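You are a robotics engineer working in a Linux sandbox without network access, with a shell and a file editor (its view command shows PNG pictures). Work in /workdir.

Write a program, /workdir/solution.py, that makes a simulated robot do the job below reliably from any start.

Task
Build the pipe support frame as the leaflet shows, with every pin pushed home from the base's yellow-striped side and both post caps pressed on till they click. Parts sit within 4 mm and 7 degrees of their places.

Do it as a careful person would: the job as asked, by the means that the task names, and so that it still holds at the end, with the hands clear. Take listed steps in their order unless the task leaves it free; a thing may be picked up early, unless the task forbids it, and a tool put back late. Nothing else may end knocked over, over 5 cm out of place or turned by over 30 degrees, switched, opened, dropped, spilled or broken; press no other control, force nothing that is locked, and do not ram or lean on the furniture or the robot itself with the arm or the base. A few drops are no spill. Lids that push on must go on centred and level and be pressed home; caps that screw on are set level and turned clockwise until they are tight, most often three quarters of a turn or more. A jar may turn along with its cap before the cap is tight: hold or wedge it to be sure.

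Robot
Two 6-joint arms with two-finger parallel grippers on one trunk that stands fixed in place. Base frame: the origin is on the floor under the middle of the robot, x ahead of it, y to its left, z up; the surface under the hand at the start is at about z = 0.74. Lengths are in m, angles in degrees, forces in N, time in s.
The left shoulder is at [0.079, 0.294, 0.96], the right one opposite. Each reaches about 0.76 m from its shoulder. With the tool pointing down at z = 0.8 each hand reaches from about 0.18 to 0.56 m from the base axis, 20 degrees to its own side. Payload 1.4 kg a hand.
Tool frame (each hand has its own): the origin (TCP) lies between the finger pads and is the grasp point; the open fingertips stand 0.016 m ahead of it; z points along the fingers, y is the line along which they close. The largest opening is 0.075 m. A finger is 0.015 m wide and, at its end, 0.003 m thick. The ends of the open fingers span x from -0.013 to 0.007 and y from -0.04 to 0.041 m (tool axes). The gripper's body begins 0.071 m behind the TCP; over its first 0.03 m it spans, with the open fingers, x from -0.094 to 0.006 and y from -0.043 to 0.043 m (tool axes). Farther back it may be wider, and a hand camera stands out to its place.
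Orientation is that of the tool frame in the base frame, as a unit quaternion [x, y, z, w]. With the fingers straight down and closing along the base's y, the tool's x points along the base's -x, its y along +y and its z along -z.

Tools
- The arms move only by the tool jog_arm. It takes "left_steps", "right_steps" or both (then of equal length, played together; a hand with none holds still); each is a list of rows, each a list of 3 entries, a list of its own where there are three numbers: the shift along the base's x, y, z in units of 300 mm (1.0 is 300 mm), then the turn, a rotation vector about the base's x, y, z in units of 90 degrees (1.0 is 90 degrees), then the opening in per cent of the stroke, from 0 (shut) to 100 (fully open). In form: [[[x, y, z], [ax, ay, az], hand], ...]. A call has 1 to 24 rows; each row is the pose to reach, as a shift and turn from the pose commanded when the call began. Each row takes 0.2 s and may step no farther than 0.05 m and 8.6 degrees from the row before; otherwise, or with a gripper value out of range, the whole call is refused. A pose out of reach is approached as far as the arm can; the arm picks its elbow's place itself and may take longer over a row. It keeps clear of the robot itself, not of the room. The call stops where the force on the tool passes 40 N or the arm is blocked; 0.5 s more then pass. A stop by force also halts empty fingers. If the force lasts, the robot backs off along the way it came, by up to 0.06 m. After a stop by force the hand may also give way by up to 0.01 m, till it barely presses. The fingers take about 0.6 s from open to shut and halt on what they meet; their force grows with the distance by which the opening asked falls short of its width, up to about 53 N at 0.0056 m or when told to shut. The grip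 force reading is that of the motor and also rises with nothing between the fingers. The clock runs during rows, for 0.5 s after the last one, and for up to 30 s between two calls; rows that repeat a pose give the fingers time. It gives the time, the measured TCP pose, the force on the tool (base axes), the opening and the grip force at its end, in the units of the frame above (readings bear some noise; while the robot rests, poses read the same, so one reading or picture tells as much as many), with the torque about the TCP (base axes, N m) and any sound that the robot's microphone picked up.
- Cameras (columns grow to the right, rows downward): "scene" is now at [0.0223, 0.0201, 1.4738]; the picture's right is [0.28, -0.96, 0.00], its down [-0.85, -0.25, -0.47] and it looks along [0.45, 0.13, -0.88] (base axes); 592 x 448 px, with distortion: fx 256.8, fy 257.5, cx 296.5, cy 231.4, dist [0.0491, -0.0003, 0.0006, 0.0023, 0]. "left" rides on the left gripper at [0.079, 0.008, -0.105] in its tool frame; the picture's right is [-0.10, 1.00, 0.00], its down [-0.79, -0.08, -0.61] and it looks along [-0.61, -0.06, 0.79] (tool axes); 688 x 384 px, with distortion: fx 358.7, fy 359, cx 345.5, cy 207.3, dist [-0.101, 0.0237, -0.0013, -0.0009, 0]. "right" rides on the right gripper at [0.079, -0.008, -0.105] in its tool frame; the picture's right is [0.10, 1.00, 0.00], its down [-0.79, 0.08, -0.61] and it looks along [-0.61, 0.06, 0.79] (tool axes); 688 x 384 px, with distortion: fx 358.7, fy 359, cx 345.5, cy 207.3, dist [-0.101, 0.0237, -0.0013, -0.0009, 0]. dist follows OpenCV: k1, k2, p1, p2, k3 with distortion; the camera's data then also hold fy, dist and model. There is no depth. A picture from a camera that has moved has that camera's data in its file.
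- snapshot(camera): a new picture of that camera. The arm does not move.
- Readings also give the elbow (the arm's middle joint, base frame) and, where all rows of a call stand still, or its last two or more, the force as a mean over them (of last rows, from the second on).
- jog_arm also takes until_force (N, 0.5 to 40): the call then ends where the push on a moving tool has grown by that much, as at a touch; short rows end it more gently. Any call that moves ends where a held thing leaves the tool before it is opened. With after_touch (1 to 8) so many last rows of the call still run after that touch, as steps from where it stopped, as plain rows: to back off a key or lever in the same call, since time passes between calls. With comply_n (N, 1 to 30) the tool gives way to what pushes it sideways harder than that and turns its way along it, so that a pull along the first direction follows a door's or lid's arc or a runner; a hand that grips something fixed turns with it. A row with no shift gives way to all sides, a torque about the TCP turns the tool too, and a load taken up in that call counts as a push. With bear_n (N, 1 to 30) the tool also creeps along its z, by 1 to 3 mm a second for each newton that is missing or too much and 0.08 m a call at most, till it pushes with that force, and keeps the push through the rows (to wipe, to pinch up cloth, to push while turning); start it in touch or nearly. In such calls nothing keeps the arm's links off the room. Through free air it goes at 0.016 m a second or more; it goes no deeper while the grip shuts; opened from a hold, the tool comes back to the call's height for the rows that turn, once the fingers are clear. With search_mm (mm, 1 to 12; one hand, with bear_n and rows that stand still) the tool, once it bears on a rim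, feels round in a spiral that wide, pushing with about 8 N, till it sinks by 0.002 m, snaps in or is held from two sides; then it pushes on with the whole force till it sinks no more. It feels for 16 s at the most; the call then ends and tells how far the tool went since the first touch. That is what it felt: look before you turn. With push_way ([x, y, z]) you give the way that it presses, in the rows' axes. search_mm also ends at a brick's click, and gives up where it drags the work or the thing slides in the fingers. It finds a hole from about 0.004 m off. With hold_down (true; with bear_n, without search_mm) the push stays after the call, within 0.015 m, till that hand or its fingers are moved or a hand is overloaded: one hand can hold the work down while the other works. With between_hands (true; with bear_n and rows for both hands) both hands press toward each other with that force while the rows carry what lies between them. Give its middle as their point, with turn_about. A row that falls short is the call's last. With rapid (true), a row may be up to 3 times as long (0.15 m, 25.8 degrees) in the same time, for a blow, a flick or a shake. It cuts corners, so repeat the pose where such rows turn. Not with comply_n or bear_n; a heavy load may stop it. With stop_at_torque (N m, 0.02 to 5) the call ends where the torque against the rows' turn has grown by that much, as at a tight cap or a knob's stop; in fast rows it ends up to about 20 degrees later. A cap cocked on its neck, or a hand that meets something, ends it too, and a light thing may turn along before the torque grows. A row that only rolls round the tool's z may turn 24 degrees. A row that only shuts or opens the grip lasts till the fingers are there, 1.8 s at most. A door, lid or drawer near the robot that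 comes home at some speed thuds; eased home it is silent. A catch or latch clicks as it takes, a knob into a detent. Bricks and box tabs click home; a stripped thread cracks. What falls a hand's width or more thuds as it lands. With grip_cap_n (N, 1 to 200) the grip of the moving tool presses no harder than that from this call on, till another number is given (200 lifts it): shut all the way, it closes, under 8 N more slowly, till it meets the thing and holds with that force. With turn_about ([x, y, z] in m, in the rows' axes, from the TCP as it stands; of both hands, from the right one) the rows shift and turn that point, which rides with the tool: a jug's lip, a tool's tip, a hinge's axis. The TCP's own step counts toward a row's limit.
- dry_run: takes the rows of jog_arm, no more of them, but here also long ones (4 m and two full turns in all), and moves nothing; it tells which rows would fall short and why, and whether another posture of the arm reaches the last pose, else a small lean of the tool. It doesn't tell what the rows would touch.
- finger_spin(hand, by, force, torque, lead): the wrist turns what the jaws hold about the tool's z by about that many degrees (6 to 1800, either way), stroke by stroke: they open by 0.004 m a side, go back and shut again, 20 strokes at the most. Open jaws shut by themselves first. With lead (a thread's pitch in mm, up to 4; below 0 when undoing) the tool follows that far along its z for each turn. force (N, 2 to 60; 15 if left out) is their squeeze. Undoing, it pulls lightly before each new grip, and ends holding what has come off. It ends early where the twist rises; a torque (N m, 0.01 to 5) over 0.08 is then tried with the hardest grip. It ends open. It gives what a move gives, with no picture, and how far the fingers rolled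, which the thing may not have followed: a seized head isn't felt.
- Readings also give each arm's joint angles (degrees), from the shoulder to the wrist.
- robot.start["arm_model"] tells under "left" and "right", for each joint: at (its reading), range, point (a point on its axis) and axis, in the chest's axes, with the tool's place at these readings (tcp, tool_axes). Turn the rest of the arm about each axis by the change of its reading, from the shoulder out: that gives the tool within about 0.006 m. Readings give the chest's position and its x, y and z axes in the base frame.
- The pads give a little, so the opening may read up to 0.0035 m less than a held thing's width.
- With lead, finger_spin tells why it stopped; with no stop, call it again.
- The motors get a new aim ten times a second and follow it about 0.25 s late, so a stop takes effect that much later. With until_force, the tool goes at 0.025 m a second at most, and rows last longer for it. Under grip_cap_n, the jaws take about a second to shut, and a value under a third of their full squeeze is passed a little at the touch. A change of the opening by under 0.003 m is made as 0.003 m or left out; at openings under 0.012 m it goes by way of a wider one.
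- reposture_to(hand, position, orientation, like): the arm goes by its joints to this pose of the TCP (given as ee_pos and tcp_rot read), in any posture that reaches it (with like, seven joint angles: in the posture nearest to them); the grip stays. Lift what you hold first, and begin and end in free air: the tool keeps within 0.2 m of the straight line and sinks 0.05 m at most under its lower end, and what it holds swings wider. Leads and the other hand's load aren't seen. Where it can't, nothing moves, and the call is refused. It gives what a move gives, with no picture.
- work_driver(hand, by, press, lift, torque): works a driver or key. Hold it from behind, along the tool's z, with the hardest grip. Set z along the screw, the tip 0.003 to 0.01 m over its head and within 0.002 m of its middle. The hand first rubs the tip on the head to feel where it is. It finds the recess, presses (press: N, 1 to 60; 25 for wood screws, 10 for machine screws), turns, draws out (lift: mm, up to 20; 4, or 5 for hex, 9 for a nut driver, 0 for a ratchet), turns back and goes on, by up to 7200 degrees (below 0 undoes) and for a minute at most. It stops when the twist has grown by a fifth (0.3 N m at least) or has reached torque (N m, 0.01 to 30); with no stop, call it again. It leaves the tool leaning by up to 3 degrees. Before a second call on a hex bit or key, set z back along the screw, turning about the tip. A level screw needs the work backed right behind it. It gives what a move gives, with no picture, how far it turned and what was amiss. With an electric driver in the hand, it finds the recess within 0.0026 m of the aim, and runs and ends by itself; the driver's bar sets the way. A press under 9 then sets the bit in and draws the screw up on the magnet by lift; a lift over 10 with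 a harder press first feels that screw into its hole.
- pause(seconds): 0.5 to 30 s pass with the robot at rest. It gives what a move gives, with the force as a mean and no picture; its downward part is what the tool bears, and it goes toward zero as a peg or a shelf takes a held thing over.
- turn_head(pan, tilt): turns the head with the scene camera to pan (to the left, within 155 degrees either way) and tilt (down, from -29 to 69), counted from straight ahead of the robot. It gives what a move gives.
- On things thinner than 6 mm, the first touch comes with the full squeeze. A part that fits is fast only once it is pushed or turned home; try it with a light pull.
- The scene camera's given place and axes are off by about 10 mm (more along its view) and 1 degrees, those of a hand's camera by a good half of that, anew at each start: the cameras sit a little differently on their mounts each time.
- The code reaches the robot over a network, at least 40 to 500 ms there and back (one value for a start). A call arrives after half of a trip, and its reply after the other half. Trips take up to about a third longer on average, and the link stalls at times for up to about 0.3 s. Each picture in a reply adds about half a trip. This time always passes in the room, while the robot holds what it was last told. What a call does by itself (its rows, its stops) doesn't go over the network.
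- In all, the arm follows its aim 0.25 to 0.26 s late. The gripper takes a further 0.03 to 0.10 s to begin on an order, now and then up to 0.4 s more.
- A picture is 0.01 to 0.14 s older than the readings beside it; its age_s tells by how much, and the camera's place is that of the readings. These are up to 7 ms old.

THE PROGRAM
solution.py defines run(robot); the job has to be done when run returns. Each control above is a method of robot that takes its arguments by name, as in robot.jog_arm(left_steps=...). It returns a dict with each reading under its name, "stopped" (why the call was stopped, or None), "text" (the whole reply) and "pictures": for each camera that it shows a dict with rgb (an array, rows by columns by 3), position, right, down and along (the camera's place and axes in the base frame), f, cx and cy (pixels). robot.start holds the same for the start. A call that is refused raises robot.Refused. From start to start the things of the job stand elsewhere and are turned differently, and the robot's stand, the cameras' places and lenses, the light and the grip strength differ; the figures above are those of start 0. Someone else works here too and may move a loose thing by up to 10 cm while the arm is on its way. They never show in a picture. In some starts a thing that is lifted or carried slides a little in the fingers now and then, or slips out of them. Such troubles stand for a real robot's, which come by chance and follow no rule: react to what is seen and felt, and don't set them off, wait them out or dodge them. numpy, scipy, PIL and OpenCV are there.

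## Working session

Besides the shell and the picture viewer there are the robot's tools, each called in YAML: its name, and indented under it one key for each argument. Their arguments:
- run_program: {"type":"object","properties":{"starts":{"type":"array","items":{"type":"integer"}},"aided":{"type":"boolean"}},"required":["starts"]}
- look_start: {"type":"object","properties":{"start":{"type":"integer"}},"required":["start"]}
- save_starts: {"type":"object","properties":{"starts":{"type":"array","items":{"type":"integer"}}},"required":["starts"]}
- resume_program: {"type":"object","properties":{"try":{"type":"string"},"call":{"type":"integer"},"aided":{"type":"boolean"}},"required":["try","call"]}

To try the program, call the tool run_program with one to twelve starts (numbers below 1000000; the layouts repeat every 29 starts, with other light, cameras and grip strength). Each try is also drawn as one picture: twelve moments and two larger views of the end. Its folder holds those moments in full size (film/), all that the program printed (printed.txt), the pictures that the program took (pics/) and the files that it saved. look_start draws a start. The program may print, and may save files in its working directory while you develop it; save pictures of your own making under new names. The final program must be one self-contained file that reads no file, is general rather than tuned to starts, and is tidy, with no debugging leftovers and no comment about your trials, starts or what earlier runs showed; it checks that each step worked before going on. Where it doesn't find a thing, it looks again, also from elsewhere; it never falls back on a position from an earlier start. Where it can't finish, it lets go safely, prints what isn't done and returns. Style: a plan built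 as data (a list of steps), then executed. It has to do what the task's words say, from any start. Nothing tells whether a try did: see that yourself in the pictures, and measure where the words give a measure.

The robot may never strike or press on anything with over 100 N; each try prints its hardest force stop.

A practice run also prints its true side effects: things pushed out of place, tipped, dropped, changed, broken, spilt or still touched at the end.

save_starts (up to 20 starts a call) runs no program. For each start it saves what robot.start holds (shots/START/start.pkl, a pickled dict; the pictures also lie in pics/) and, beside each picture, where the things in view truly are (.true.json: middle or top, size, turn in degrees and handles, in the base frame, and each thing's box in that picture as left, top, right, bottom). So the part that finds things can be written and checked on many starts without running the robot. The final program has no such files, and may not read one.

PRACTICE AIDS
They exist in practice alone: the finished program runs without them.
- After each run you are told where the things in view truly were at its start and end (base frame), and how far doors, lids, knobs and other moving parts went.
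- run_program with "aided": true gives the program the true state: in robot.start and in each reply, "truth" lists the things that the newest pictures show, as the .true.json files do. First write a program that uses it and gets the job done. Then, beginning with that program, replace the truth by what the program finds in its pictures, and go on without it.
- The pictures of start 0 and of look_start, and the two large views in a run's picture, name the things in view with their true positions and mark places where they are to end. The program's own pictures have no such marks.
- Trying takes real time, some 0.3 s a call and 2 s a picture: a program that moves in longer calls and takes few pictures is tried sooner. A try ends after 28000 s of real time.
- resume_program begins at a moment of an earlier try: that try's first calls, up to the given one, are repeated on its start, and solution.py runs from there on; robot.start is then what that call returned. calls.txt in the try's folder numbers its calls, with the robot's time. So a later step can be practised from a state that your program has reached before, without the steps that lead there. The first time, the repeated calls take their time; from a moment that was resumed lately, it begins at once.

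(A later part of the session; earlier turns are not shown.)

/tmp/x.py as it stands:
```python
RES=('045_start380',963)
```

```bash
cd /workdir; tools/n 047_start380 1 50 | cut -c1-170 | head -50; echo "RES=('045_start381',1313)" > /tmp/x.py; tools/dv tools/res.py /tmp/x.py
```

```text
[6] mount ======== pin at 135 mm in the right post
[6] drag_out pin
[6]   drag_out -> False [0.375, -0.041, 0.755]
[6] drag_out pin
[6]   drag_out -> False [0.375, -0.041, 0.755]
[7] travel right [0.373, -0.097, 0.807]
[13] PRINT fit the pin at 135 mm in the right post: no pin can be taken
[15] travel right [0.16, -0.5, 1.0]
[21]   review pin [0.342, -0.027, 0.755] 0 -> -1 [-0.67  1.  ]
[21]   search 21 pin new FOUND c0 [0.288, 0.116, 0.747] y-70 t6 n198 sup 0.86 sur 2 col 0.98 sh 1.00 ok | [0.288, 0.108, 0.747] y-60 t6 n198 sup 0.86 sur 2 col 0.98 sh 1.
[21]   review pin [0.342, -0.027, 0.755] -1 -> -2 [-0.67  1.  ]
[21] peer_at pin [0.288, 0.112, 0.748]
[21] travel left [0.266, 0.187, 0.87]
[23]   search 23 pin old none [0.404, -0.084, 0.759] y-70 t6 n12 sup 0.91 sur 3 col 1.00 sh 0.00 no | [0.392, -0.064, 0.759] y-80 t6 n96 sup 0.60 sur 4 col 0.96 sh 0.00 n
[23]   review pin [0.342, -0.027, 0.755] -2 -> -4 [-0.63  1.  ]
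[23]   search 23 pin old FOUND c1 [0.284, 0.112, 0.747] y-70 t6 n204 sup 0.77 sur 1 col 0.90 sh 1.00 ok | [0.288, 0.112, 0.748] y-65 t6 n204 sup 0.77 sur 4 col 0.90 sh 1.
[23] mount ======== pin at 135 mm in the right post
[23] take left pin cost 7.0 hold 26 [-34.    0.    7.5] lean 10 twin 1 cant 0 way 0
[23] travel left [0.263, 0.124, 0.81]
[36]   pinch left 16.5
[39]      truth-belief pin [13. 11.  1.] tilt 95 95.0 yaw -157.0 -157.0
[39] set_down pin [0.27, 0.1, 0.747]
[39] travel left [0.247, 0.123, 0.783]
[41]      truth-belief pin [12. 10.  1.] tilt 96 95.8 yaw -134.0 -135.2
[48]   probe -> short -1.1 side [ 0.6  1.2 -0. ]
```

resume_program:
  try: "045_start381"
  call: 1313
  aided: true

```text
start 381: the program ran to its end; ended at 2239 s after 180 calls; force stops 0; side effects: none; picture: runs/048_start381/film.png
truly, at the start (base frame, m): frame base middle [0.453, 0.024, 0.768], turned -125.0 degrees; frame post middle [0.426, 0.203, 0.835], turned 171.0 degrees; frame pin middle [0.388, 0.382, 0.763], turned -90.0 degrees; frame pin middle [0.388, 0.33, 0.763], turned -90.0 degrees; frame pin middle [0.388, 0.278, 0.763], turned -90.0 degrees; frame crossbar middle [0.257, 0.221, 0.755], turned -85.0 degrees; pipe cradle middle [0.586, 0.355, 0.755], turned -30.0 degrees; frame post middle [0.472, -0.158, 0.835], turned 65.0 degrees; frame pin middle [0.388, -0.218, 0.763], turned -90.0 degrees; frame pin middle [0.388, -0.27, 0.763], turned -90.0 degrees; frame pin middle [0.388, -0.322, 0.763], turned -90.0 degrees; frame crossbar middle [0.251, -0.204, 0.755], turned -97.0 degrees; pipe cradle middle [0.469, -0.4, 0.755], turned -113.0 degrees; post cap middle [0.508, 0.359, 0.751], turned -25.0 degrees; post cap middle [0.308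, -0.374, 0.751], turned -152.0 degrees; leaflet middle [0.703, 0.069, 0.873], turned -88.0 degrees
truly, at the end (base frame, m): frame base middle [0.452, 0.06, 0.768], turned -97.0 degrees; frame post middle [0.441, -0.04, 0.847], turned 83.0 degrees; frame pin middle [0.452, 0.16, 0.782], turned 81.0 degrees; frame pin middle [0.457, 0.159, 0.816], turned -97.0 degrees; frame pin middle [0.433, -0.04, 0.816], turned -97.0 degrees; frame crossbar middle [0.453, 0.06, 0.836], turned -97.0 degrees; pipe cradle middle [0.454, 0.059, 0.924], turned -97.0 degrees; frame post middle [0.464, 0.159, 0.847], turned 83.0 degrees; frame pin middle [0.428, -0.039, 0.782], turned -95.0 degrees; frame pin middle [0.457, 0.16, 0.886], turned -97.0 degrees; frame pin middle [0.433, -0.04, 0.886], turned -96.0 degrees; frame crossbar middle [0.453, 0.059, 0.906], turned -97.0 degrees; pipe cradle middle [0.454, 0.06, 0.854], turned -97.0 degrees; post cap middle [0.441, -0.04, 0.945], turned -97.0 degrees; post cap middle [0.464, 0.159, 0.945], turned -8.0 degrees; lock bolt middle [0.312, 0.594, 0.772], turned -90.0 degrees
[9] cap on the right post: a cap isn't where it was
[29] cap on the right post: the cap isn't between the fingers
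[180] The frame is built.
cpu 45 calls 180
```

```bash
cd /workdir; cp -r src /tmp/src_049; tools/dv
```

```text
(no output)
```

run_program:
  starts: [398,399,400,401,402,403,404,405,406,407,408,409]

```text
start 398: the program ran to its end; ended at 1560 s after 1068 calls; force stops 0; side effects: none; picture: runs/049_start398/film.png
truly, at the start (base frame, m): frame base middle [0.414, 0.094, 0.768], turned -91.0 degrees; frame post middle [0.415, 0.507, 0.835], turned -59.0 degrees; frame pin middle [0.388, 0.432, 0.763], turned -90.0 degrees; frame pin middle [0.388, 0.38, 0.763], turned -90.0 degrees; frame pin middle [0.388, 0.328, 0.763], turned -90.0 degrees; frame crossbar middle [0.29, 0.387, 0.755], turned -88.0 degrees; pipe cradle middle [0.535, 0.214, 0.755], turned -40.0 degrees; frame post middle [0.275, 0.04, 0.835], turned -105.0 degrees; frame pin middle [0.388, -0.168, 0.763], turned -90.0 degrees; frame pin middle [0.388, -0.22, 0.763], turned -90.0 degrees; frame pin middle [0.388, -0.272, 0.763], turned -90.0 degrees; frame crossbar middle [0.289, -0.245, 0.755], turned -84.0 degrees; pipe cradle middle [0.546, 0.02, 0.755], turned 173.0 degrees; post cap middle [0.569, 0.484, 0.751], turned 7.0 degrees; post cap middle [0.519, -0.34, 0.751], turned 50.0 degrees
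truly, at the end (base frame, m): frame base middle [0.444, 0.111, 0.768], turned -98.0 degrees; frame post middle [0.43, 0.012, 0.847], turned -98.0 degrees; frame pin middle [0.445, 0.212, 0.781], turned -99.0 degrees; frame pin middle [0.423, 0.013, 0.816], turned -98.0 degrees; frame pin middle [0.451, 0.211, 0.816], turned -98.0 degrees; frame crossbar middle [0.445, 0.111, 0.836], turned -98.0 degrees; pipe cradle middle [0.445, 0.11, 0.924], turned -98.0 degrees; frame post middle [0.458, 0.21, 0.847], turned -8.0 degrees; frame pin middle [0.418, 0.014, 0.782], turned -101.0 degrees; frame pin middle [0.423, 0.013, 0.886], turned -97.0 degrees; frame pin middle [0.45, 0.212, 0.886], turned -99.0 degrees; frame crossbar middle [0.444, 0.11, 0.906], turned -98.0 degrees; pipe cradle middle [0.445, 0.111, 0.854], turned -98.0 degrees; post cap middle [0.458, 0.21, 0.945], turned -8.0 degrees; post cap middle [0.43, 0.012, 0.945], turned 82.0 degrees; lock bolt middle [0.312, 0.644, 0.772], turned -90.0 degrees
[1068] The frame is built.
cpu 137 calls 1068

start 399: the program ran to its end; ended at 1445 s after 895 calls; force stops 0; side effects: none; picture: runs/049_start399/film.png
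truly, at the start (base frame, m): frame base middle [0.452, -0.045, 0.768], turned 104.0 degrees; frame post middle [0.494, 0.358, 0.835], turned 61.0 degrees; frame pin middle [0.388, 0.332, 0.763], turned -90.0 degrees; frame pin middle [0.388, 0.28, 0.763], turned -90.0 degrees; frame pin middle [0.388, 0.228, 0.763], turned -90.0 degrees; frame crossbar middle [0.245, 0.181, 0.755], turned -93.0 degrees; pipe cradle middle [0.351, 0.149, 0.755], turned 58.0 degrees; frame post middle [0.63, -0.392, 0.835], turned 115.0 degrees; frame pin middle [0.388, -0.268, 0.763], turned -90.0 degrees; frame pin middle [0.388, -0.32, 0.763], turned -90.0 degrees; frame pin middle [0.388, -0.372, 0.763], turned -90.0 degrees; frame crossbar middle [0.286, -0.307, 0.755], turned -80.0 degrees; pipe cradle middle [0.482, -0.35, 0.755], turned 79.0 degrees; post cap middle [0.456, 0.16, 0.751], turned 82.0 degrees; post cap middle [0.578, -0.171, 0.751], turned 86.0 degrees
truly, at the end (base frame, m): frame base middle [0.455, -0.051, 0.768], turned -85.0 degrees; frame post middle [0.446, 0.049, 0.847], turned 95.0 degrees; frame pin middle [0.457, -0.15, 0.886], turned -85.0 degrees; frame pin middle [0.438, 0.048, 0.886], turned -84.0 degrees; frame pin middle [0.438, 0.048, 0.816], turned -86.0 degrees; frame crossbar middle [0.456, -0.051, 0.906], turned -85.0 degrees; pipe cradle middle [0.456, -0.051, 0.924], turned 94.0 degrees; frame post middle [0.464, -0.15, 0.847], turned 95.0 degrees; frame pin middle [0.433, 0.048, 0.781], turned -83.0 degrees; frame pin middle [0.452, -0.151, 0.782], turned -84.0 degrees; frame pin middle [0.457, -0.151, 0.816], turned -85.0 degrees; frame crossbar middle [0.456, -0.051, 0.836], turned 95.0 degrees; pipe cradle middle [0.457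, -0.051, 0.854], turned 95.0 degrees; post cap middle [0.446, 0.049, 0.945], turned 95.0 degrees; post cap middle [0.464, -0.15, 0.945], turned 5.0 degrees; lock bolt middle [0.312, 0.544, 0.772], turned -90.0 degrees
[495] cradle on the lower crossbar: a cradle isn't where it was
[895] The frame is built.
cpu 144 calls 895

start 400: the program ran to its end; ended at 1253 s after 867 calls; force stops 0; side effects: none; picture: runs/049_start400/film.png
truly, at the start (base frame, m): frame base middle [0.37, 0.008, 0.768], turned -104.0 degrees; frame post middle [0.511, -0.068, 0.835], turned 56.0 degrees; frame pin middle [0.338, 0.332, 0.763], turned -90.0 degrees; frame pin middle [0.338, 0.28, 0.763], turned -90.0 degrees; frame pin middle [0.338, 0.228, 0.763], turned -90.0 degrees; frame crossbar middle [0.216, 0.16, 0.755], turned -96.0 degrees; pipe cradle middle [0.485, 0.35, 0.755], turned 40.0 degrees; frame post middle [0.566, -0.388, 0.835], turned 146.0 degrees; frame pin middle [0.338, -0.268, 0.763], turned -90.0 degrees; frame pin middle [0.338, -0.32, 0.763], turned -90.0 degrees; frame pin middle [0.338, -0.372, 0.763], turned -90.0 degrees; frame crossbar middle [0.213, -0.236, 0.755], turned -93.0 degrees; pipe cradle middle [0.583, -0.307, 0.755], turned -123.0 degrees; post cap middle [0.601, 0.385, 0.751], turned -36.0 degrees; post cap middle [0.382, -0.198, 0.751], turned -83.0 degrees; leaflet middle [0.667, 0.029, 0.873], turned -85.0 degrees
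truly, at the end (base frame, m): frame base middle [0.439, -0.052, 0.768], turned -82.0 degrees; frame post middle [0.425, 0.047, 0.847], turned 8.0 degrees; frame pin middle [0.194, 0.022, 0.747], turned -65.0 degrees; frame pin middle [0.412, 0.045, 0.781], turned -85.0 degrees; frame pin middle [0.418, 0.046, 0.816], turned -85.0 degrees; frame crossbar middle [0.211, 0.179, 0.755], turned 91.0 degrees; pipe cradle middle [0.485, 0.35, 0.755], turned 40.0 degrees; frame post middle [0.452, -0.151, 0.847], turned -172.0 degrees; frame pin middle [0.417, 0.046, 0.887], turned -83.0 degrees; frame pin middle [0.445, -0.151, 0.816], turned -82.0 degrees; frame pin middle [0.44, -0.152, 0.782], turned -80.0 degrees; frame crossbar middle [0.439, -0.052, 0.836], turned 98.0 degrees; pipe cradle middle [0.439, -0.052, 0.854], turned -82.0 degrees; post cap middle [0.601, 0.385, 0.751], turned -36.0 degrees; post cap middle [0.289, -0.18, 0.751], turned -90.0 degrees; lock bolt middle [0.262, 0.544, 0.772], turned -90.0 degrees
[400] pin at 65 left post: stopped in row 7 (left hand): the held thing l
[561] lower crossbar: a bar isn't where it was
[851] pin at 135 right post: no pin can be taken
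[867] Not done: pin at 135 right post; upper crossbar; cr
cpu 208 calls 867

start 401: the program ran to its end; ended at 1542 s after 1126 calls; force stops 0; side effects: none; picture: runs/049_start401/film.png
truly, at the start (base frame, m): frame base middle [0.357, -0.084, 0.768], turned -179.0 degrees; frame post middle [0.593, 0.335, 0.835], turned -33.0 degrees; frame pin middle [0.338, 0.332, 0.763], turned -90.0 degrees; frame pin middle [0.338, 0.28, 0.763], turned -90.0 degrees; frame pin middle [0.338, 0.228, 0.763], turned -90.0 degrees; frame crossbar middle [0.217, 0.193, 0.755], turned -107.0 degrees; pipe cradle middle [0.396, 0.05, 0.755], turned -165.0 degrees; frame post middle [0.392, -0.193, 0.835], turned -19.0 degrees; frame pin middle [0.338, -0.268, 0.763], turned -90.0 degrees; frame pin middle [0.338, -0.32, 0.763], turned -90.0 degrees; frame pin middle [0.338, -0.372, 0.763], turned -90.0 degrees; frame crossbar middle [0.218, -0.311, 0.755], turned -94.0 degrees; pipe cradle middle [0.329, -0.18, 0.755], turned -2.0 degrees; post cap middle [0.359, 0.141, 0.751], turned 177.0 degrees; post cap middle [0.545, -0.431, 0.751], turned 173.0 degrees; leaflet middle [0.642, -0.028, 0.873], turned -95.0 degrees
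truly, at the end (base frame, m): frame base middle [0.444, -0.05, 0.768], turned -82.0 degrees; frame post middle [0.429, 0.049, 0.847], turned 8.0 degrees; frame pin middle [0.422, 0.047, 0.886], turned -82.0 degrees; frame pin middle [0.417, 0.048, 0.782], turned -91.0 degrees; frame pin middle [0.422, 0.048, 0.816], turned -82.0 degrees; frame crossbar middle [0.444, -0.05, 0.836], turned 98.0 degrees; pipe cradle middle [0.445, -0.05, 0.854], turned 98.0 degrees; frame post middle [0.458, -0.149, 0.847], turned -172.0 degrees; frame pin middle [0.45, -0.149, 0.816], turned -83.0 degrees; frame pin middle [0.45, -0.149, 0.886], turned -81.0 degrees; frame pin middle [0.445, -0.15, 0.782], turned -79.0 degrees; frame crossbar middle [0.444, -0.049, 0.906], turned -82.0 degrees; pipe cradle middle [0.445, -0.049, 0.924], turned -82.0 degrees; post cap middle [0.429, 0.049, 0.945], turned 98.0 degrees; post cap middle [0.457, -0.149, 0.945], turned 8.0 degrees; lock bolt middle [0.262, 0.544, 0.772], turned -90.0 degrees
[607] lower crossbar: stopped in row 5 (right hand): the held thing left the
[1126] The frame is built.
cpu 146 calls 1126

start 402: the program ran to its end; ended at 1414 s after 1019 calls; force stops 0; side effects: none; picture: runs/049_start402/film.png
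truly, at the start (base frame, m): frame base middle [0.414, -0.013, 0.768], turned -98.0 degrees; frame post middle [0.59, 0.273, 0.835], turned -175.0 degrees; frame pin middle [0.338, 0.332, 0.763], turned -90.0 degrees; frame pin middle [0.338, 0.28, 0.763], turned -90.0 degrees; frame pin middle [0.338, 0.228, 0.763], turned -90.0 degrees; frame crossbar middle [0.202, 0.285, 0.755], turned -99.0 degrees; pipe cradle middle [0.228, 0.103, 0.755], turned -54.0 degrees; frame post middle [0.303, 0.059, 0.835], turned 137.0 degrees; frame pin middle [0.338, -0.268, 0.763], turned -90.0 degrees; frame pin middle [0.338, -0.32, 0.763], turned -90.0 degrees; frame pin middle [0.338, -0.372, 0.763], turned -90.0 degrees; frame crossbar middle [0.227, -0.297, 0.755], turned 94.0 degrees; pipe cradle middle [0.423, -0.42, 0.755], turned 97.0 degrees; post cap middle [0.574, 0.334, 0.751], turned -1.0 degrees; post cap middle [0.341, -0.204, 0.751], turned -72.0 degrees; leaflet middle [0.644, -0.098, 0.873], turned -88.0 degrees
truly, at the end (base frame, m): frame base middle [0.439, -0.054, 0.768], turned -83.0 degrees; frame post middle [0.451, -0.153, 0.847], turned 97.0 degrees; frame pin middle [0.42, 0.044, 0.886], turned -84.0 degrees; frame pin middle [0.42, 0.044, 0.816], turned -81.0 degrees; frame pin middle [0.415, 0.043, 0.782], turned -89.0 degrees; frame crossbar middle [0.439, -0.054, 0.906], turned -83.0 degrees; pipe cradle middle [0.44, -0.055, 0.924], turned -83.0 degrees; frame post middle [0.427, 0.045, 0.847], turned 7.0 degrees; frame pin middle [0.439, -0.155, 0.782], turned -74.0 degrees; frame pin middle [0.444, -0.154, 0.816], turned -83.0 degrees; frame pin middle [0.444, -0.154, 0.886], turned -82.0 degrees; frame crossbar middle [0.44, -0.055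, 0.836], turned -83.0 degrees; pipe cradle middle [0.44, -0.054, 0.854], turned 97.0 degrees; post cap middle [0.427, 0.045, 0.945], turned 7.0 degrees; post cap middle [0.451, -0.153, 0.945], turned -83.0 degrees; lock bolt middle [0.262, 0.544, 0.772], turned -90.0 degrees
[1019] The frame is built.
cpu 143 calls 1019

start 403: the program ran to its end; ended at 1534 s after 983 calls; force stops 0; side effects: none; picture: runs/049_start403/film.png
truly, at the start (base frame, m): frame base middle [0.375, 0.03, 0.768], turned -86.0 degrees; frame post middle [0.609, 0.331, 0.835], turned -19.0 degrees; frame pin middle [0.388, 0.382, 0.763], turned -90.0 degrees; frame pin middle [0.388, 0.33, 0.763], turned -90.0 degrees; frame pin middle [0.388, 0.278, 0.763], turned -90.0 degrees; frame crossbar middle [0.279, 0.324, 0.755], turned -93.0 degrees; pipe cradle middle [0.665, 0.334, 0.755], turned -91.0 degrees; frame post middle [0.654, -0.233, 0.835], turned -3.0 degrees; frame pin middle [0.388, -0.218, 0.763], turned -90.0 degrees; frame pin middle [0.388, -0.27, 0.763], turned -90.0 degrees; frame pin middle [0.388, -0.322, 0.763], turned -90.0 degrees; frame crossbar middle [0.276, -0.281, 0.755], turned -100.0 degrees; pipe cradle middle [0.631, -0.291, 0.755], turned 176.0 degrees; post cap middle [0.569, 0.015, 0.751], turned 1.0 degrees; post cap middle [0.554, -0.342, 0.751], turned 34.0 degrees; leaflet middle [0.742, 0.017, 0.873], turned -89.0 degrees
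truly, at the end (base frame, m): frame base middle [0.451, 0.062, 0.768], turned -98.0 degrees; frame post middle [0.465, 0.16, 0.847], turned -8.0 degrees; frame pin middle [0.458, 0.161, 0.816], turned -98.0 degrees; frame pin middle [0.424, -0.036, 0.782], turned -100.0 degrees; frame pin middle [0.453, 0.162, 0.782], turned -100.0 degrees; frame crossbar middle [0.451, 0.062, 0.836], turned -99.0 degrees; pipe cradle middle [0.452, 0.061, 0.924], turned 82.0 degrees; frame post middle [0.436, -0.037, 0.847], turned 82.0 degrees; frame pin middle [0.429, -0.036, 0.886], turned -98.0 degrees; frame pin middle [0.429, -0.037, 0.816], turned -98.0 degrees; frame pin middle [0.458, 0.162, 0.886], turned -98.0 degrees; frame crossbar middle [0.451, 0.061, 0.906], turned -98.0 degrees; pipe cradle middle [0.452, 0.062, 0.854], turned 82.0 degrees; post cap middle [0.465, 0.16, 0.945], turned -7.0 degrees; post cap middle [0.436, -0.037, 0.945], turned -7.0 degrees; lock bolt middle [0.312, 0.594, 0.772], turned -90.0 degrees
[877] cap on the right post: a cap isn't where it was
[983] The frame is built.
cpu 155 calls 983

start 404: the program ran to its end; ended at 1591 s after 1031 calls; force stops 0; side effects: none; picture: runs/049_start404/film.png
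truly, at the start (base frame, m): frame base middle [0.527, 0.061, 0.768], turned -77.0 degrees; frame post middle [0.524, 0.42, 0.835], turned -166.0 degrees; frame pin middle [0.438, 0.432, 0.763], turned -90.0 degrees; frame pin middle [0.438, 0.38, 0.763], turned -90.0 degrees; frame pin middle [0.438, 0.328, 0.763], turned -90.0 degrees; frame crossbar middle [0.308, 0.361, 0.755], turned -99.0 degrees; pipe cradle middle [0.471, 0.252, 0.755], turned 108.0 degrees; frame post middle [0.399, 0.072, 0.835], turned -45.0 degrees; frame pin middle [0.438, -0.168, 0.763], turned -90.0 degrees; frame pin middle [0.438, -0.22, 0.763], turned -90.0 degrees; frame pin middle [0.438, -0.272, 0.763], turned -90.0 degrees; frame crossbar middle [0.337, -0.195, 0.755], turned 82.0 degrees; pipe cradle middle [0.597, -0.306, 0.755], turned -48.0 degrees; post cap middle [0.652, 0.437, 0.751], turned -125.0 degrees; post cap middle [0.42, -0.327, 0.751], turned -86.0 degrees; lock bolt middle [0.362, 0.644, 0.772], turned -90.0 degrees
truly, at the end (base frame, m): frame base middle [0.443, 0.108, 0.768], turned -99.0 degrees; frame post middle [0.429, 0.009, 0.847], turned 172.0 degrees; frame pin middle [0.421, 0.01, 0.816], turned -98.0 degrees; frame pin middle [0.416, 0.011, 0.782], turned -101.0 degrees; frame pin middle [0.446, 0.208, 0.782], turned -106.0 degrees; frame crossbar middle [0.444, 0.108, 0.836], turned 82.0 degrees; pipe cradle middle [0.445, 0.107, 0.924], turned 82.0 degrees; frame post middle [0.458, 0.206, 0.847], turned -99.0 degrees; frame pin middle [0.451, 0.208, 0.816], turned -100.0 degrees; frame pin middle [0.451, 0.208, 0.886], turned -100.0 degrees; frame pin middle [0.421, 0.009, 0.886], turned -98.0 degrees; frame crossbar middle [0.444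, 0.107, 0.906], turned 82.0 degrees; pipe cradle middle [0.445, 0.108, 0.854], turned -99.0 degrees; post cap middle [0.458, 0.206, 0.945], turned -99.0 degrees; post cap middle [0.429, 0.009, 0.945], turned 82.0 degrees; lock bolt middle [0.362, 0.644, 0.772], turned -90.0 degrees
[533] cradle on the lower crossbar: a cradle isn't where it was
[1031] The frame is built.
cpu 180 calls 1031

start 405: the program ran to its end; ended at 1428 s after 932 calls; force stops 0; side effects: none; picture: runs/049_start405/film.png
truly, at the start (base frame, m): frame base middle [0.449, -0.049, 0.768], turned -87.0 degrees; frame post middle [0.528, 0.381, 0.835], turned 81.0 degrees; frame pin middle [0.338, 0.332, 0.763], turned -90.0 degrees; frame pin middle [0.338, 0.28, 0.763], turned -90.0 degrees; frame pin middle [0.338, 0.228, 0.763], turned -90.0 degrees; frame crossbar middle [0.222, 0.147, 0.755], turned -83.0 degrees; pipe cradle middle [0.199, 0.385, 0.755], turned 143.0 degrees; frame post middle [0.344, -0.181, 0.835], turned -74.0 degrees; frame pin middle [0.338, -0.268, 0.763], turned -90.0 degrees; frame pin middle [0.338, -0.32, 0.763], turned -90.0 degrees; frame pin middle [0.338, -0.372, 0.763], turned -90.0 degrees; frame crossbar middle [0.203, -0.318, 0.755], turned -96.0 degrees; pipe cradle middle [0.328, -0.056, 0.755], turned -5.0 degrees; post cap middle [0.355, 0.456, 0.751], turned -109.0 degrees; post cap middle [0.503, -0.326, 0.751], turned -3.0 degrees; leaflet middle [0.668, 0.086, 0.873], turned -84.0 degrees
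truly, at the end (base frame, m): frame base middle [0.449, -0.049, 0.768], turned -87.0 degrees; frame post middle [0.454, -0.15, 0.847], turned 3.0 degrees; frame pin middle [0.437, 0.049, 0.816], turned -88.0 degrees; frame pin middle [0.436, 0.05, 0.886], turned -90.0 degrees; frame pin middle [0.432, 0.05, 0.782], turned -89.0 degrees; frame crossbar middle [0.449, -0.05, 0.836], turned 92.0 degrees; pipe cradle middle [0.45, -0.051, 0.924], turned 93.0 degrees; frame post middle [0.445, 0.05, 0.847], turned -87.0 degrees; frame pin middle [0.441, -0.149, 0.782], turned -85.0 degrees; frame pin middle [0.447, -0.15, 0.816], turned -87.0 degrees; frame pin middle [0.445, -0.15, 0.886], turned -87.0 degrees; frame crossbar middle [0.45, -0.05, 0.906], turned -87.0 degrees; pipe cradle middle [0.45, -0.05, 0.854], turned -87.0 degrees; post cap middle [0.445, 0.05, 0.945], turned 3.0 degrees; post cap middle [0.454, -0.15, 0.945], turned 2.0 degrees; lock bolt middle [0.262, 0.544, 0.772], turned -90.0 degrees
[932] The frame is built.
cpu 140 calls 932

start 406: the program ran to its end; ended at 1769 s after 1012 calls; force stops 0; side effects: none; picture: runs/049_start406/film.png
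truly, at the start (base frame, m): frame base middle [0.395, 0.111, 0.768], turned -85.0 degrees; frame post middle [0.61, 0.325, 0.835], turned -10.0 degrees; frame pin middle [0.338, 0.432, 0.763], turned -90.0 degrees; frame pin middle [0.338, 0.38, 0.763], turned -90.0 degrees; frame pin middle [0.338, 0.328, 0.763], turned -90.0 degrees; frame crossbar middle [0.22, 0.391, 0.755], turned -92.0 degrees; pipe cradle middle [0.5, 0.008, 0.755], turned -98.0 degrees; frame post middle [0.277, 0.049, 0.835], turned -22.0 degrees; frame pin middle [0.338, -0.168, 0.763], turned -90.0 degrees; frame pin middle [0.338, -0.22, 0.763], turned -90.0 degrees; frame pin middle [0.338, -0.272, 0.763], turned -90.0 degrees; frame crossbar middle [0.192, -0.169, 0.755], turned -87.0 degrees; pipe cradle middle [0.494, -0.285, 0.755], turned 135.0 degrees; post cap middle [0.512, 0.415, 0.751], turned 144.0 degrees; post cap middle [0.291, -0.072, 0.751], turned 92.0 degrees; lock bolt middle [0.262, 0.644, 0.772], turned -90.0 degrees
truly, at the end (base frame, m): frame base middle [0.44, 0.11, 0.768], turned -99.0 degrees; frame post middle [0.456, 0.209, 0.847], turned -9.0 degrees; frame pin middle [0.444, 0.211, 0.782], turned -108.0 degrees; frame pin middle [0.449, 0.21, 0.816], turned -99.0 degrees; frame pin middle [0.449, 0.209, 0.887], turned -101.0 degrees; frame crossbar middle [0.44, 0.11, 0.836], turned -99.0 degrees; pipe cradle middle [0.441, 0.109, 0.854], turned -99.0 degrees; frame post middle [0.425, 0.011, 0.847], turned 81.0 degrees; frame pin middle [0.412, 0.013, 0.782], turned -90.0 degrees; frame pin middle [0.417, 0.013, 0.816], turned -99.0 degrees; frame pin middle [0.417, 0.013, 0.887], turned -89.0 degrees; frame crossbar middle [0.177, -0.25,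 0.755], turned -87.0 degrees; pipe cradle middle [0.494, -0.285, 0.755], turned 135.0 degrees; post cap middle [0.512, 0.415, 0.751], turned 144.0 degrees; post cap middle [0.252, -0.117, 0.751], turned 90.0 degrees; lock bolt middle [0.262, 0.644, 0.772], turned -90.0 degrees
[890] upper crossbar: a bar isn't where it was
[907] upper crossbar: no bar can be taken
[1012] Not done: upper crossbar; cradle on the upper crossbar; cap o
cpu 382 calls 1012

start 407: the program ran to its end; ended at 1490 s after 1079 calls; force stops 0; side effects: none; picture: runs/049_start407/film.png
truly, at the start (base frame, m): frame base middle [0.417, -0.109, 0.768], turned -158.0 degrees; frame post middle [0.427, 0.079, 0.835], turned 35.0 degrees; frame pin middle [0.388, 0.282, 0.763], turned -90.0 degrees; frame pin middle [0.388, 0.23, 0.763], turned -90.0 degrees; frame pin middle [0.388, 0.178, 0.763], turned -90.0 degrees; frame crossbar middle [0.282, 0.24, 0.755], turned -98.0 degrees; pipe cradle middle [0.539, 0.371, 0.755], turned -119.0 degrees; frame post middle [0.614, -0.356, 0.835], turned 147.0 degrees; frame pin middle [0.388, -0.318, 0.763], turned -90.0 degrees; frame pin middle [0.388, -0.37, 0.763], turned -90.0 degrees; frame pin middle [0.388, -0.422, 0.763], turned -90.0 degrees; frame crossbar middle [0.272, -0.376, 0.755], turned -90.0 degrees; pipe cradle middle [0.538, -0.418, 0.755], turned 120.0 degrees; post cap middle [0.332, 0.037, 0.751], turned 132.0 degrees; post cap middle [0.61, -0.42, 0.751], turned 115.0 degrees; leaflet middle [0.715, 0.032, 0.873], turned -83.0 degrees
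truly, at the end (base frame, m): frame base middle [0.432, -0.101, 0.768], turned -82.0 degrees; frame post middle [0.418, -0.003, 0.847], turned -82.0 degrees; frame pin middle [0.44, -0.202, 0.886], turned -82.0 degrees; frame pin middle [0.411, -0.004, 0.886], turned -82.0 degrees; frame pin middle [0.44, -0.202, 0.816], turned -81.0 degrees; frame crossbar middle [0.433, -0.101, 0.906], turned -82.0 degrees; pipe cradle middle [0.433, -0.101, 0.924], turned 99.0 degrees; frame post middle [0.447, -0.2, 0.847], turned -172.0 degrees; frame pin middle [0.406, -0.005, 0.782], turned -73.0 degrees; frame pin middle [0.435, -0.202, 0.782], turned -81.0 degrees; frame pin middle [0.411, -0.004, 0.816], turned -82.0 degrees; frame crossbar middle [0.433, -0.102, 0.836], turned 98.0 degrees; pipe cradle middle [0.433, -0.102, 0.854], turned 98.0 degrees; post cap middle [0.418, -0.003, 0.945], turned 98.0 degrees; post cap middle [0.447, -0.2, 0.945], turned -172.0 degrees; lock bolt middle [0.312, 0.494, 0.772], turned -90.0 degrees
[1079] The frame is built.
cpu 126 calls 1079

start 408: the program ran to its end; ended at 1405 s after 1041 calls; force stops 0; side effects: none; picture: runs/049_start408/film.png
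truly, at the start (base frame, m): frame base middle [0.401, -0.056, 0.768], turned -172.0 degrees; frame post middle [0.261, 0.175, 0.835], turned 101.0 degrees; frame pin middle [0.388, 0.282, 0.763], turned -90.0 degrees; frame pin middle [0.388, 0.23, 0.763], turned -90.0 degrees; frame pin middle [0.388, 0.178, 0.763], turned -90.0 degrees; frame crossbar middle [0.428, 0.083, 0.755], turned -167.0 degrees; pipe cradle middle [0.497, 0.425, 0.755], turned -54.0 degrees; frame post middle [0.485, -0.458, 0.835], turned 26.0 degrees; frame pin middle [0.388, -0.318, 0.763], turned -90.0 degrees; frame pin middle [0.388, -0.37, 0.763], turned -90.0 degrees; frame pin middle [0.388, -0.422, 0.763], turned -90.0 degrees; frame crossbar middle [0.275, -0.385, 0.755], turned -103.0 degrees; pipe cradle middle [0.684, -0.269, 0.755], turned 26.0 degrees; post cap middle [0.58, 0.269, 0.751], turned -116.0 degrees; post cap middle [0.396, -0.206, 0.751], turned 180.0 degrees; lock bolt middle [0.312, 0.494, 0.772], turned -90.0 degrees
truly, at the end (base frame, m): frame base middle [0.442, -0.107, 0.768], turned -83.0 degrees; frame post middle [0.431, -0.007, 0.847], turned -173.0 degrees; frame pin middle [0.447, -0.207, 0.886], turned -84.0 degrees; frame pin middle [0.423, -0.008, 0.886], turned -84.0 degrees; frame pin middle [0.424, -0.008, 0.816], turned -83.0 degrees; frame crossbar middle [0.443, -0.107, 0.906], turned -84.0 degrees; pipe cradle middle [0.444, -0.108, 0.854], turned -84.0 degrees; frame post middle [0.454, -0.206, 0.847], turned 96.0 degrees; frame pin middle [0.419, -0.009, 0.782], turned -82.0 degrees; frame pin middle [0.441, -0.208, 0.782], turned -81.0 degrees; frame pin middle [0.447, -0.207, 0.816], turned -83.0 degrees; frame crossbar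 middle [0.443, -0.107, 0.836], turned 96.0 degrees; pipe cradle middle [0.444, -0.106, 0.924], turned 96.0 degrees; post cap middle [0.454, -0.206, 0.945], turned -174.0 degrees; post cap middle [0.431, -0.008, 0.945], turned 97.0 degrees; lock bolt middle [0.312, 0.494, 0.772], turned -90.0 degrees
[1041] The frame is built.
cpu 157 calls 1041

start 409: the program ran to its end; ended at 1569 s after 1155 calls; force stops 0; side effects: none; picture: runs/049_start409/film.png
truly, at the start (base frame, m): frame base middle [0.396, -0.061, 0.768], turned -177.0 degrees; frame post middle [0.406, 0.112, 0.835], turned -54.0 degrees; frame pin middle [0.338, 0.282, 0.763], turned -90.0 degrees; frame pin middle [0.338, 0.23, 0.763], turned -90.0 degrees; frame pin middle [0.338, 0.178, 0.763], turned -90.0 degrees; frame crossbar middle [0.213, 0.237, 0.755], turned -104.0 degrees; pipe cradle middle [0.56, 0.385, 0.755], turned 43.0 degrees; frame post middle [0.497, -0.392, 0.835], turned -138.0 degrees; frame pin middle [0.338, -0.318, 0.763], turned -90.0 degrees; frame pin middle [0.338, -0.37, 0.763], turned -90.0 degrees; frame pin middle [0.338, -0.422, 0.763], turned -90.0 degrees; frame crossbar middle [0.212, -0.317, 0.755], turned -90.0 degrees; pipe cradle middle [0.632, -0.382, 0.755], turned 155.0 degrees; post cap middle [0.599, 0.209, 0.751], turned 120.0 degrees; post cap middle [0.514, -0.163, 0.751], turned 118.0 degrees; leaflet middle [0.674, -0.085, 0.873], turned -95.0 degrees
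truly, at the end (base frame, m): frame base middle [0.446, -0.105, 0.768], turned -82.0 degrees; frame post middle [0.432, -0.006, 0.847], turned -82.0 degrees; frame pin middle [0.425, -0.007, 0.886], turned -83.0 degrees; frame pin middle [0.425, -0.007, 0.816], turned -82.0 degrees; frame pin middle [0.419, -0.008, 0.782], turned -91.0 degrees; frame crossbar middle [0.446, -0.104, 0.906], turned -82.0 degrees; pipe cradle middle [0.447, -0.104, 0.924], turned -82.0 degrees; frame post middle [0.46, -0.204, 0.847], turned -82.0 degrees; frame pin middle [0.453, -0.205, 0.886], turned -82.0 degrees; frame pin middle [0.448, -0.206, 0.782], turned -74.0 degrees; frame pin middle [0.453, -0.205, 0.816], turned -82.0 degrees; frame crossbar middle [0.447, -0.105, 0.836], turned -82.0 degrees; pipe cradle middle [0.447, -0.105, 0.854], turned 98.0 degrees; post cap middle [0.46, -0.204, 0.945], turned 98.0 degrees; post cap middle [0.432, -0.006, 0.945], turned -82.0 degrees; lock bolt middle [0.262, 0.494, 0.772], turned -90.0 degrees
[1155] The frame is built.
cpu 160 calls 1155
```

```bash
cd /workdir; ls runs/049_start400/*.pkl runs/049_start406/*.pkl; tools/n 049_start406 870 1012 | cut -c1-190 | head -70
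```

```text
runs/049_start400/log.pkl
runs/049_start400/state_400.pkl
runs/049_start400/state_561.pkl
runs/049_start400/state_851.pkl
runs/049_start400/state_855.pkl
runs/049_start400/state_857.pkl
runs/049_start400/state_859.pkl
runs/049_start400/state_861.pkl
runs/049_start400/state_863.pkl
runs/049_start400/state_865.pkl
runs/049_start400/state_867.pkl
runs/049_start406/log.pkl
runs/049_start406/state_1010.pkl
runs/049_start406/state_890.pkl
runs/049_start406/state_907.pkl
runs/049_start406/state_923.pkl
runs/049_start406/state_940.pkl
runs/049_start406/state_954.pkl
runs/049_start406/state_976.pkl
runs/049_start406/state_992.pkl
[882]   probe -> short -2.6 side [-0.1 -0.8  0.7]
[885] travel right [0.385, -0.073, 0.946]
[888]   inspect -> pin at 135 mm in the right post [0.4 0.3 3.8]
[888] mount ======== upper crossbar
[888] drag_out bar
[888] travel right [0.216, -0.184, 0.816]
[890] PRINT fit the upper crossbar: a bar isn't where it was
[892] travel right [0.16, -0.5, 1.0]
[896]   search 896 bar new none [0.311, -0.393, 0.76] y4 t90 n300 sup 0.27 sur 11 col 0.61 sh 0.85 no | [0.848, -0.424, 0.74] y160 t0 n329 sup 0.13 sur 5 col 0.72 sh 1.00
[896] peer_at bar [0.189, -0.174, 0.74]
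[896] travel right [0.204, -0.176, 0.958]
[899]   search 899 bar old none [0.153, -0.254, 0.772] y90 t90 n114 sup 0.92 sur 4 col 0.83 sh 0.67 no | [0.176, -0.24, 0.752] y96 t6 n110 sup 0.88 sur 9 col 0.99 sh 0.47
[899]   review bar [0.189, -0.174, 0.74] -1 -> -3 [-0.44  0.94]
[899]   search 899 bar new FOUND c0 [0.153, -0.254, 0.772] y90 t90 n114 sup 0.92 sur 4 col 0.83 sh 0.67 no | [0.176, -0.24, 0.752] y96 t6 n110 sup 0.88 sur 9 col 0.99 sh 
[899] peer_at bar [0.173, -0.254, 0.74]
[899] travel right [0.182, -0.267, 0.958]
[901] peer_at bar [0.173, -0.255, 0.74]
[901] travel right [0.181, -0.268, 0.958]
[903] peer_at bar [0.173, -0.255, 0.74]
[903] travel right [0.18, -0.269, 0.958]
[905] peer_at bar [0.173, -0.255, 0.74]
[905] travel right [0.18, -0.269, 0.958]
[907] mount ======== upper crossbar
[907] drag_out bar
[907]   drag_out -> False [0.173, -0.255, 0.74]
[907] drag_out bar
[907]   drag_out -> False [0.173, -0.255, 0.74]
[907] PRINT fit the upper crossbar: no bar can be taken
[908] travel right [0.16, -0.5, 1.0]
[911] peer_at bar [0.173, -0.255, 0.74]
[911] travel right [0.207, -0.309, 0.948]
[914] peer_at bar [0.173, -0.255, 0.74]
[914] travel right [0.181, -0.258, 0.899]
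[916] peer_at bar [0.173, -0.254, 0.74]
[916] travel right [0.206, -0.309, 0.948]
[918] peer_at bar [0.173, -0.254, 0.74]
[918] travel right [0.181, -0.257, 0.899]
[920] peer_at cap [0.512, 0.413, 0.74]
[920] travel right [0.16, -0.5, 1.0]
[921] travel left [0.387, 0.534, 0.842]
[923]   search 923 cap old FOUND c1 [0.512, 0.413, 0.74] y53 t0 n129 sup 0.86 sur 1 col 0.50 sh 1.00 ok | [0.848, 0.132, 0.763] y45 t180 n135 sup 0.33 sur 5 col 0.93 sh 1
[923] mount ======== upper crossbar
[923] drag_out bar
[923]   drag_out -> False [0.173, -0.254, 0.74]
[923] drag_out bar
[923]   drag_out -> False [0.173, -0.254, 0.74]
[923] PRINT fit the upper crossbar: no bar can be taken
[924] travel left [0.16, 0.5, 1.0]
[927] peer_at bar [0.173, -0.254, 0.74]
[927] travel right [0.204, -0.309, 0.948]
[930] peer_at bar [0.173, -0.254, 0.74]
[930] travel right [0.21, -0.305, 0.948]
[932] peer_at bar [0.172, -0.254, 0.74]
[932] travel right [0.209, -0.306, 0.948]
[934] peer_at bar [0.172, -0.254, 0.74]
[934] travel right [0.201, -0.31, 0.948]
[936] peer_at cap [0.512, 0.412, 0.74]
[936] travel right [0.16, -0.5, 1.0]
[938] travel left [0.386, 0.481, 0.884]
[940]   search 940 cap old FOUND c1 [0.513, 0.412, 0.74] y54 t0 n122 sup 0.86 sur 0 col 0.55 sh 1.00 ok | [0.836, 0.576, 0.758] y180 t90 n148 sup 0.25 sur 6 col 0.72 sh 0
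[940] mount ======== upper crossbar
[940] drag_out bar
[940]   drag_out -> False [0.172, -0.253, 0.74]
[940] drag_out bar
[940]   drag_out -> False [0.172, -0.253, 0.74]
[940] PRINT fit the upper crossbar: no bar can be taken
[941] travel left [0.16, 0.5, 1.0]
[944] peer_at bar [0.172, -0.253, 0.74]
[944] travel right [0.208, -0.306, 0.948]
[947] peer_at bar [0.172, -0.253, 0.74]
```

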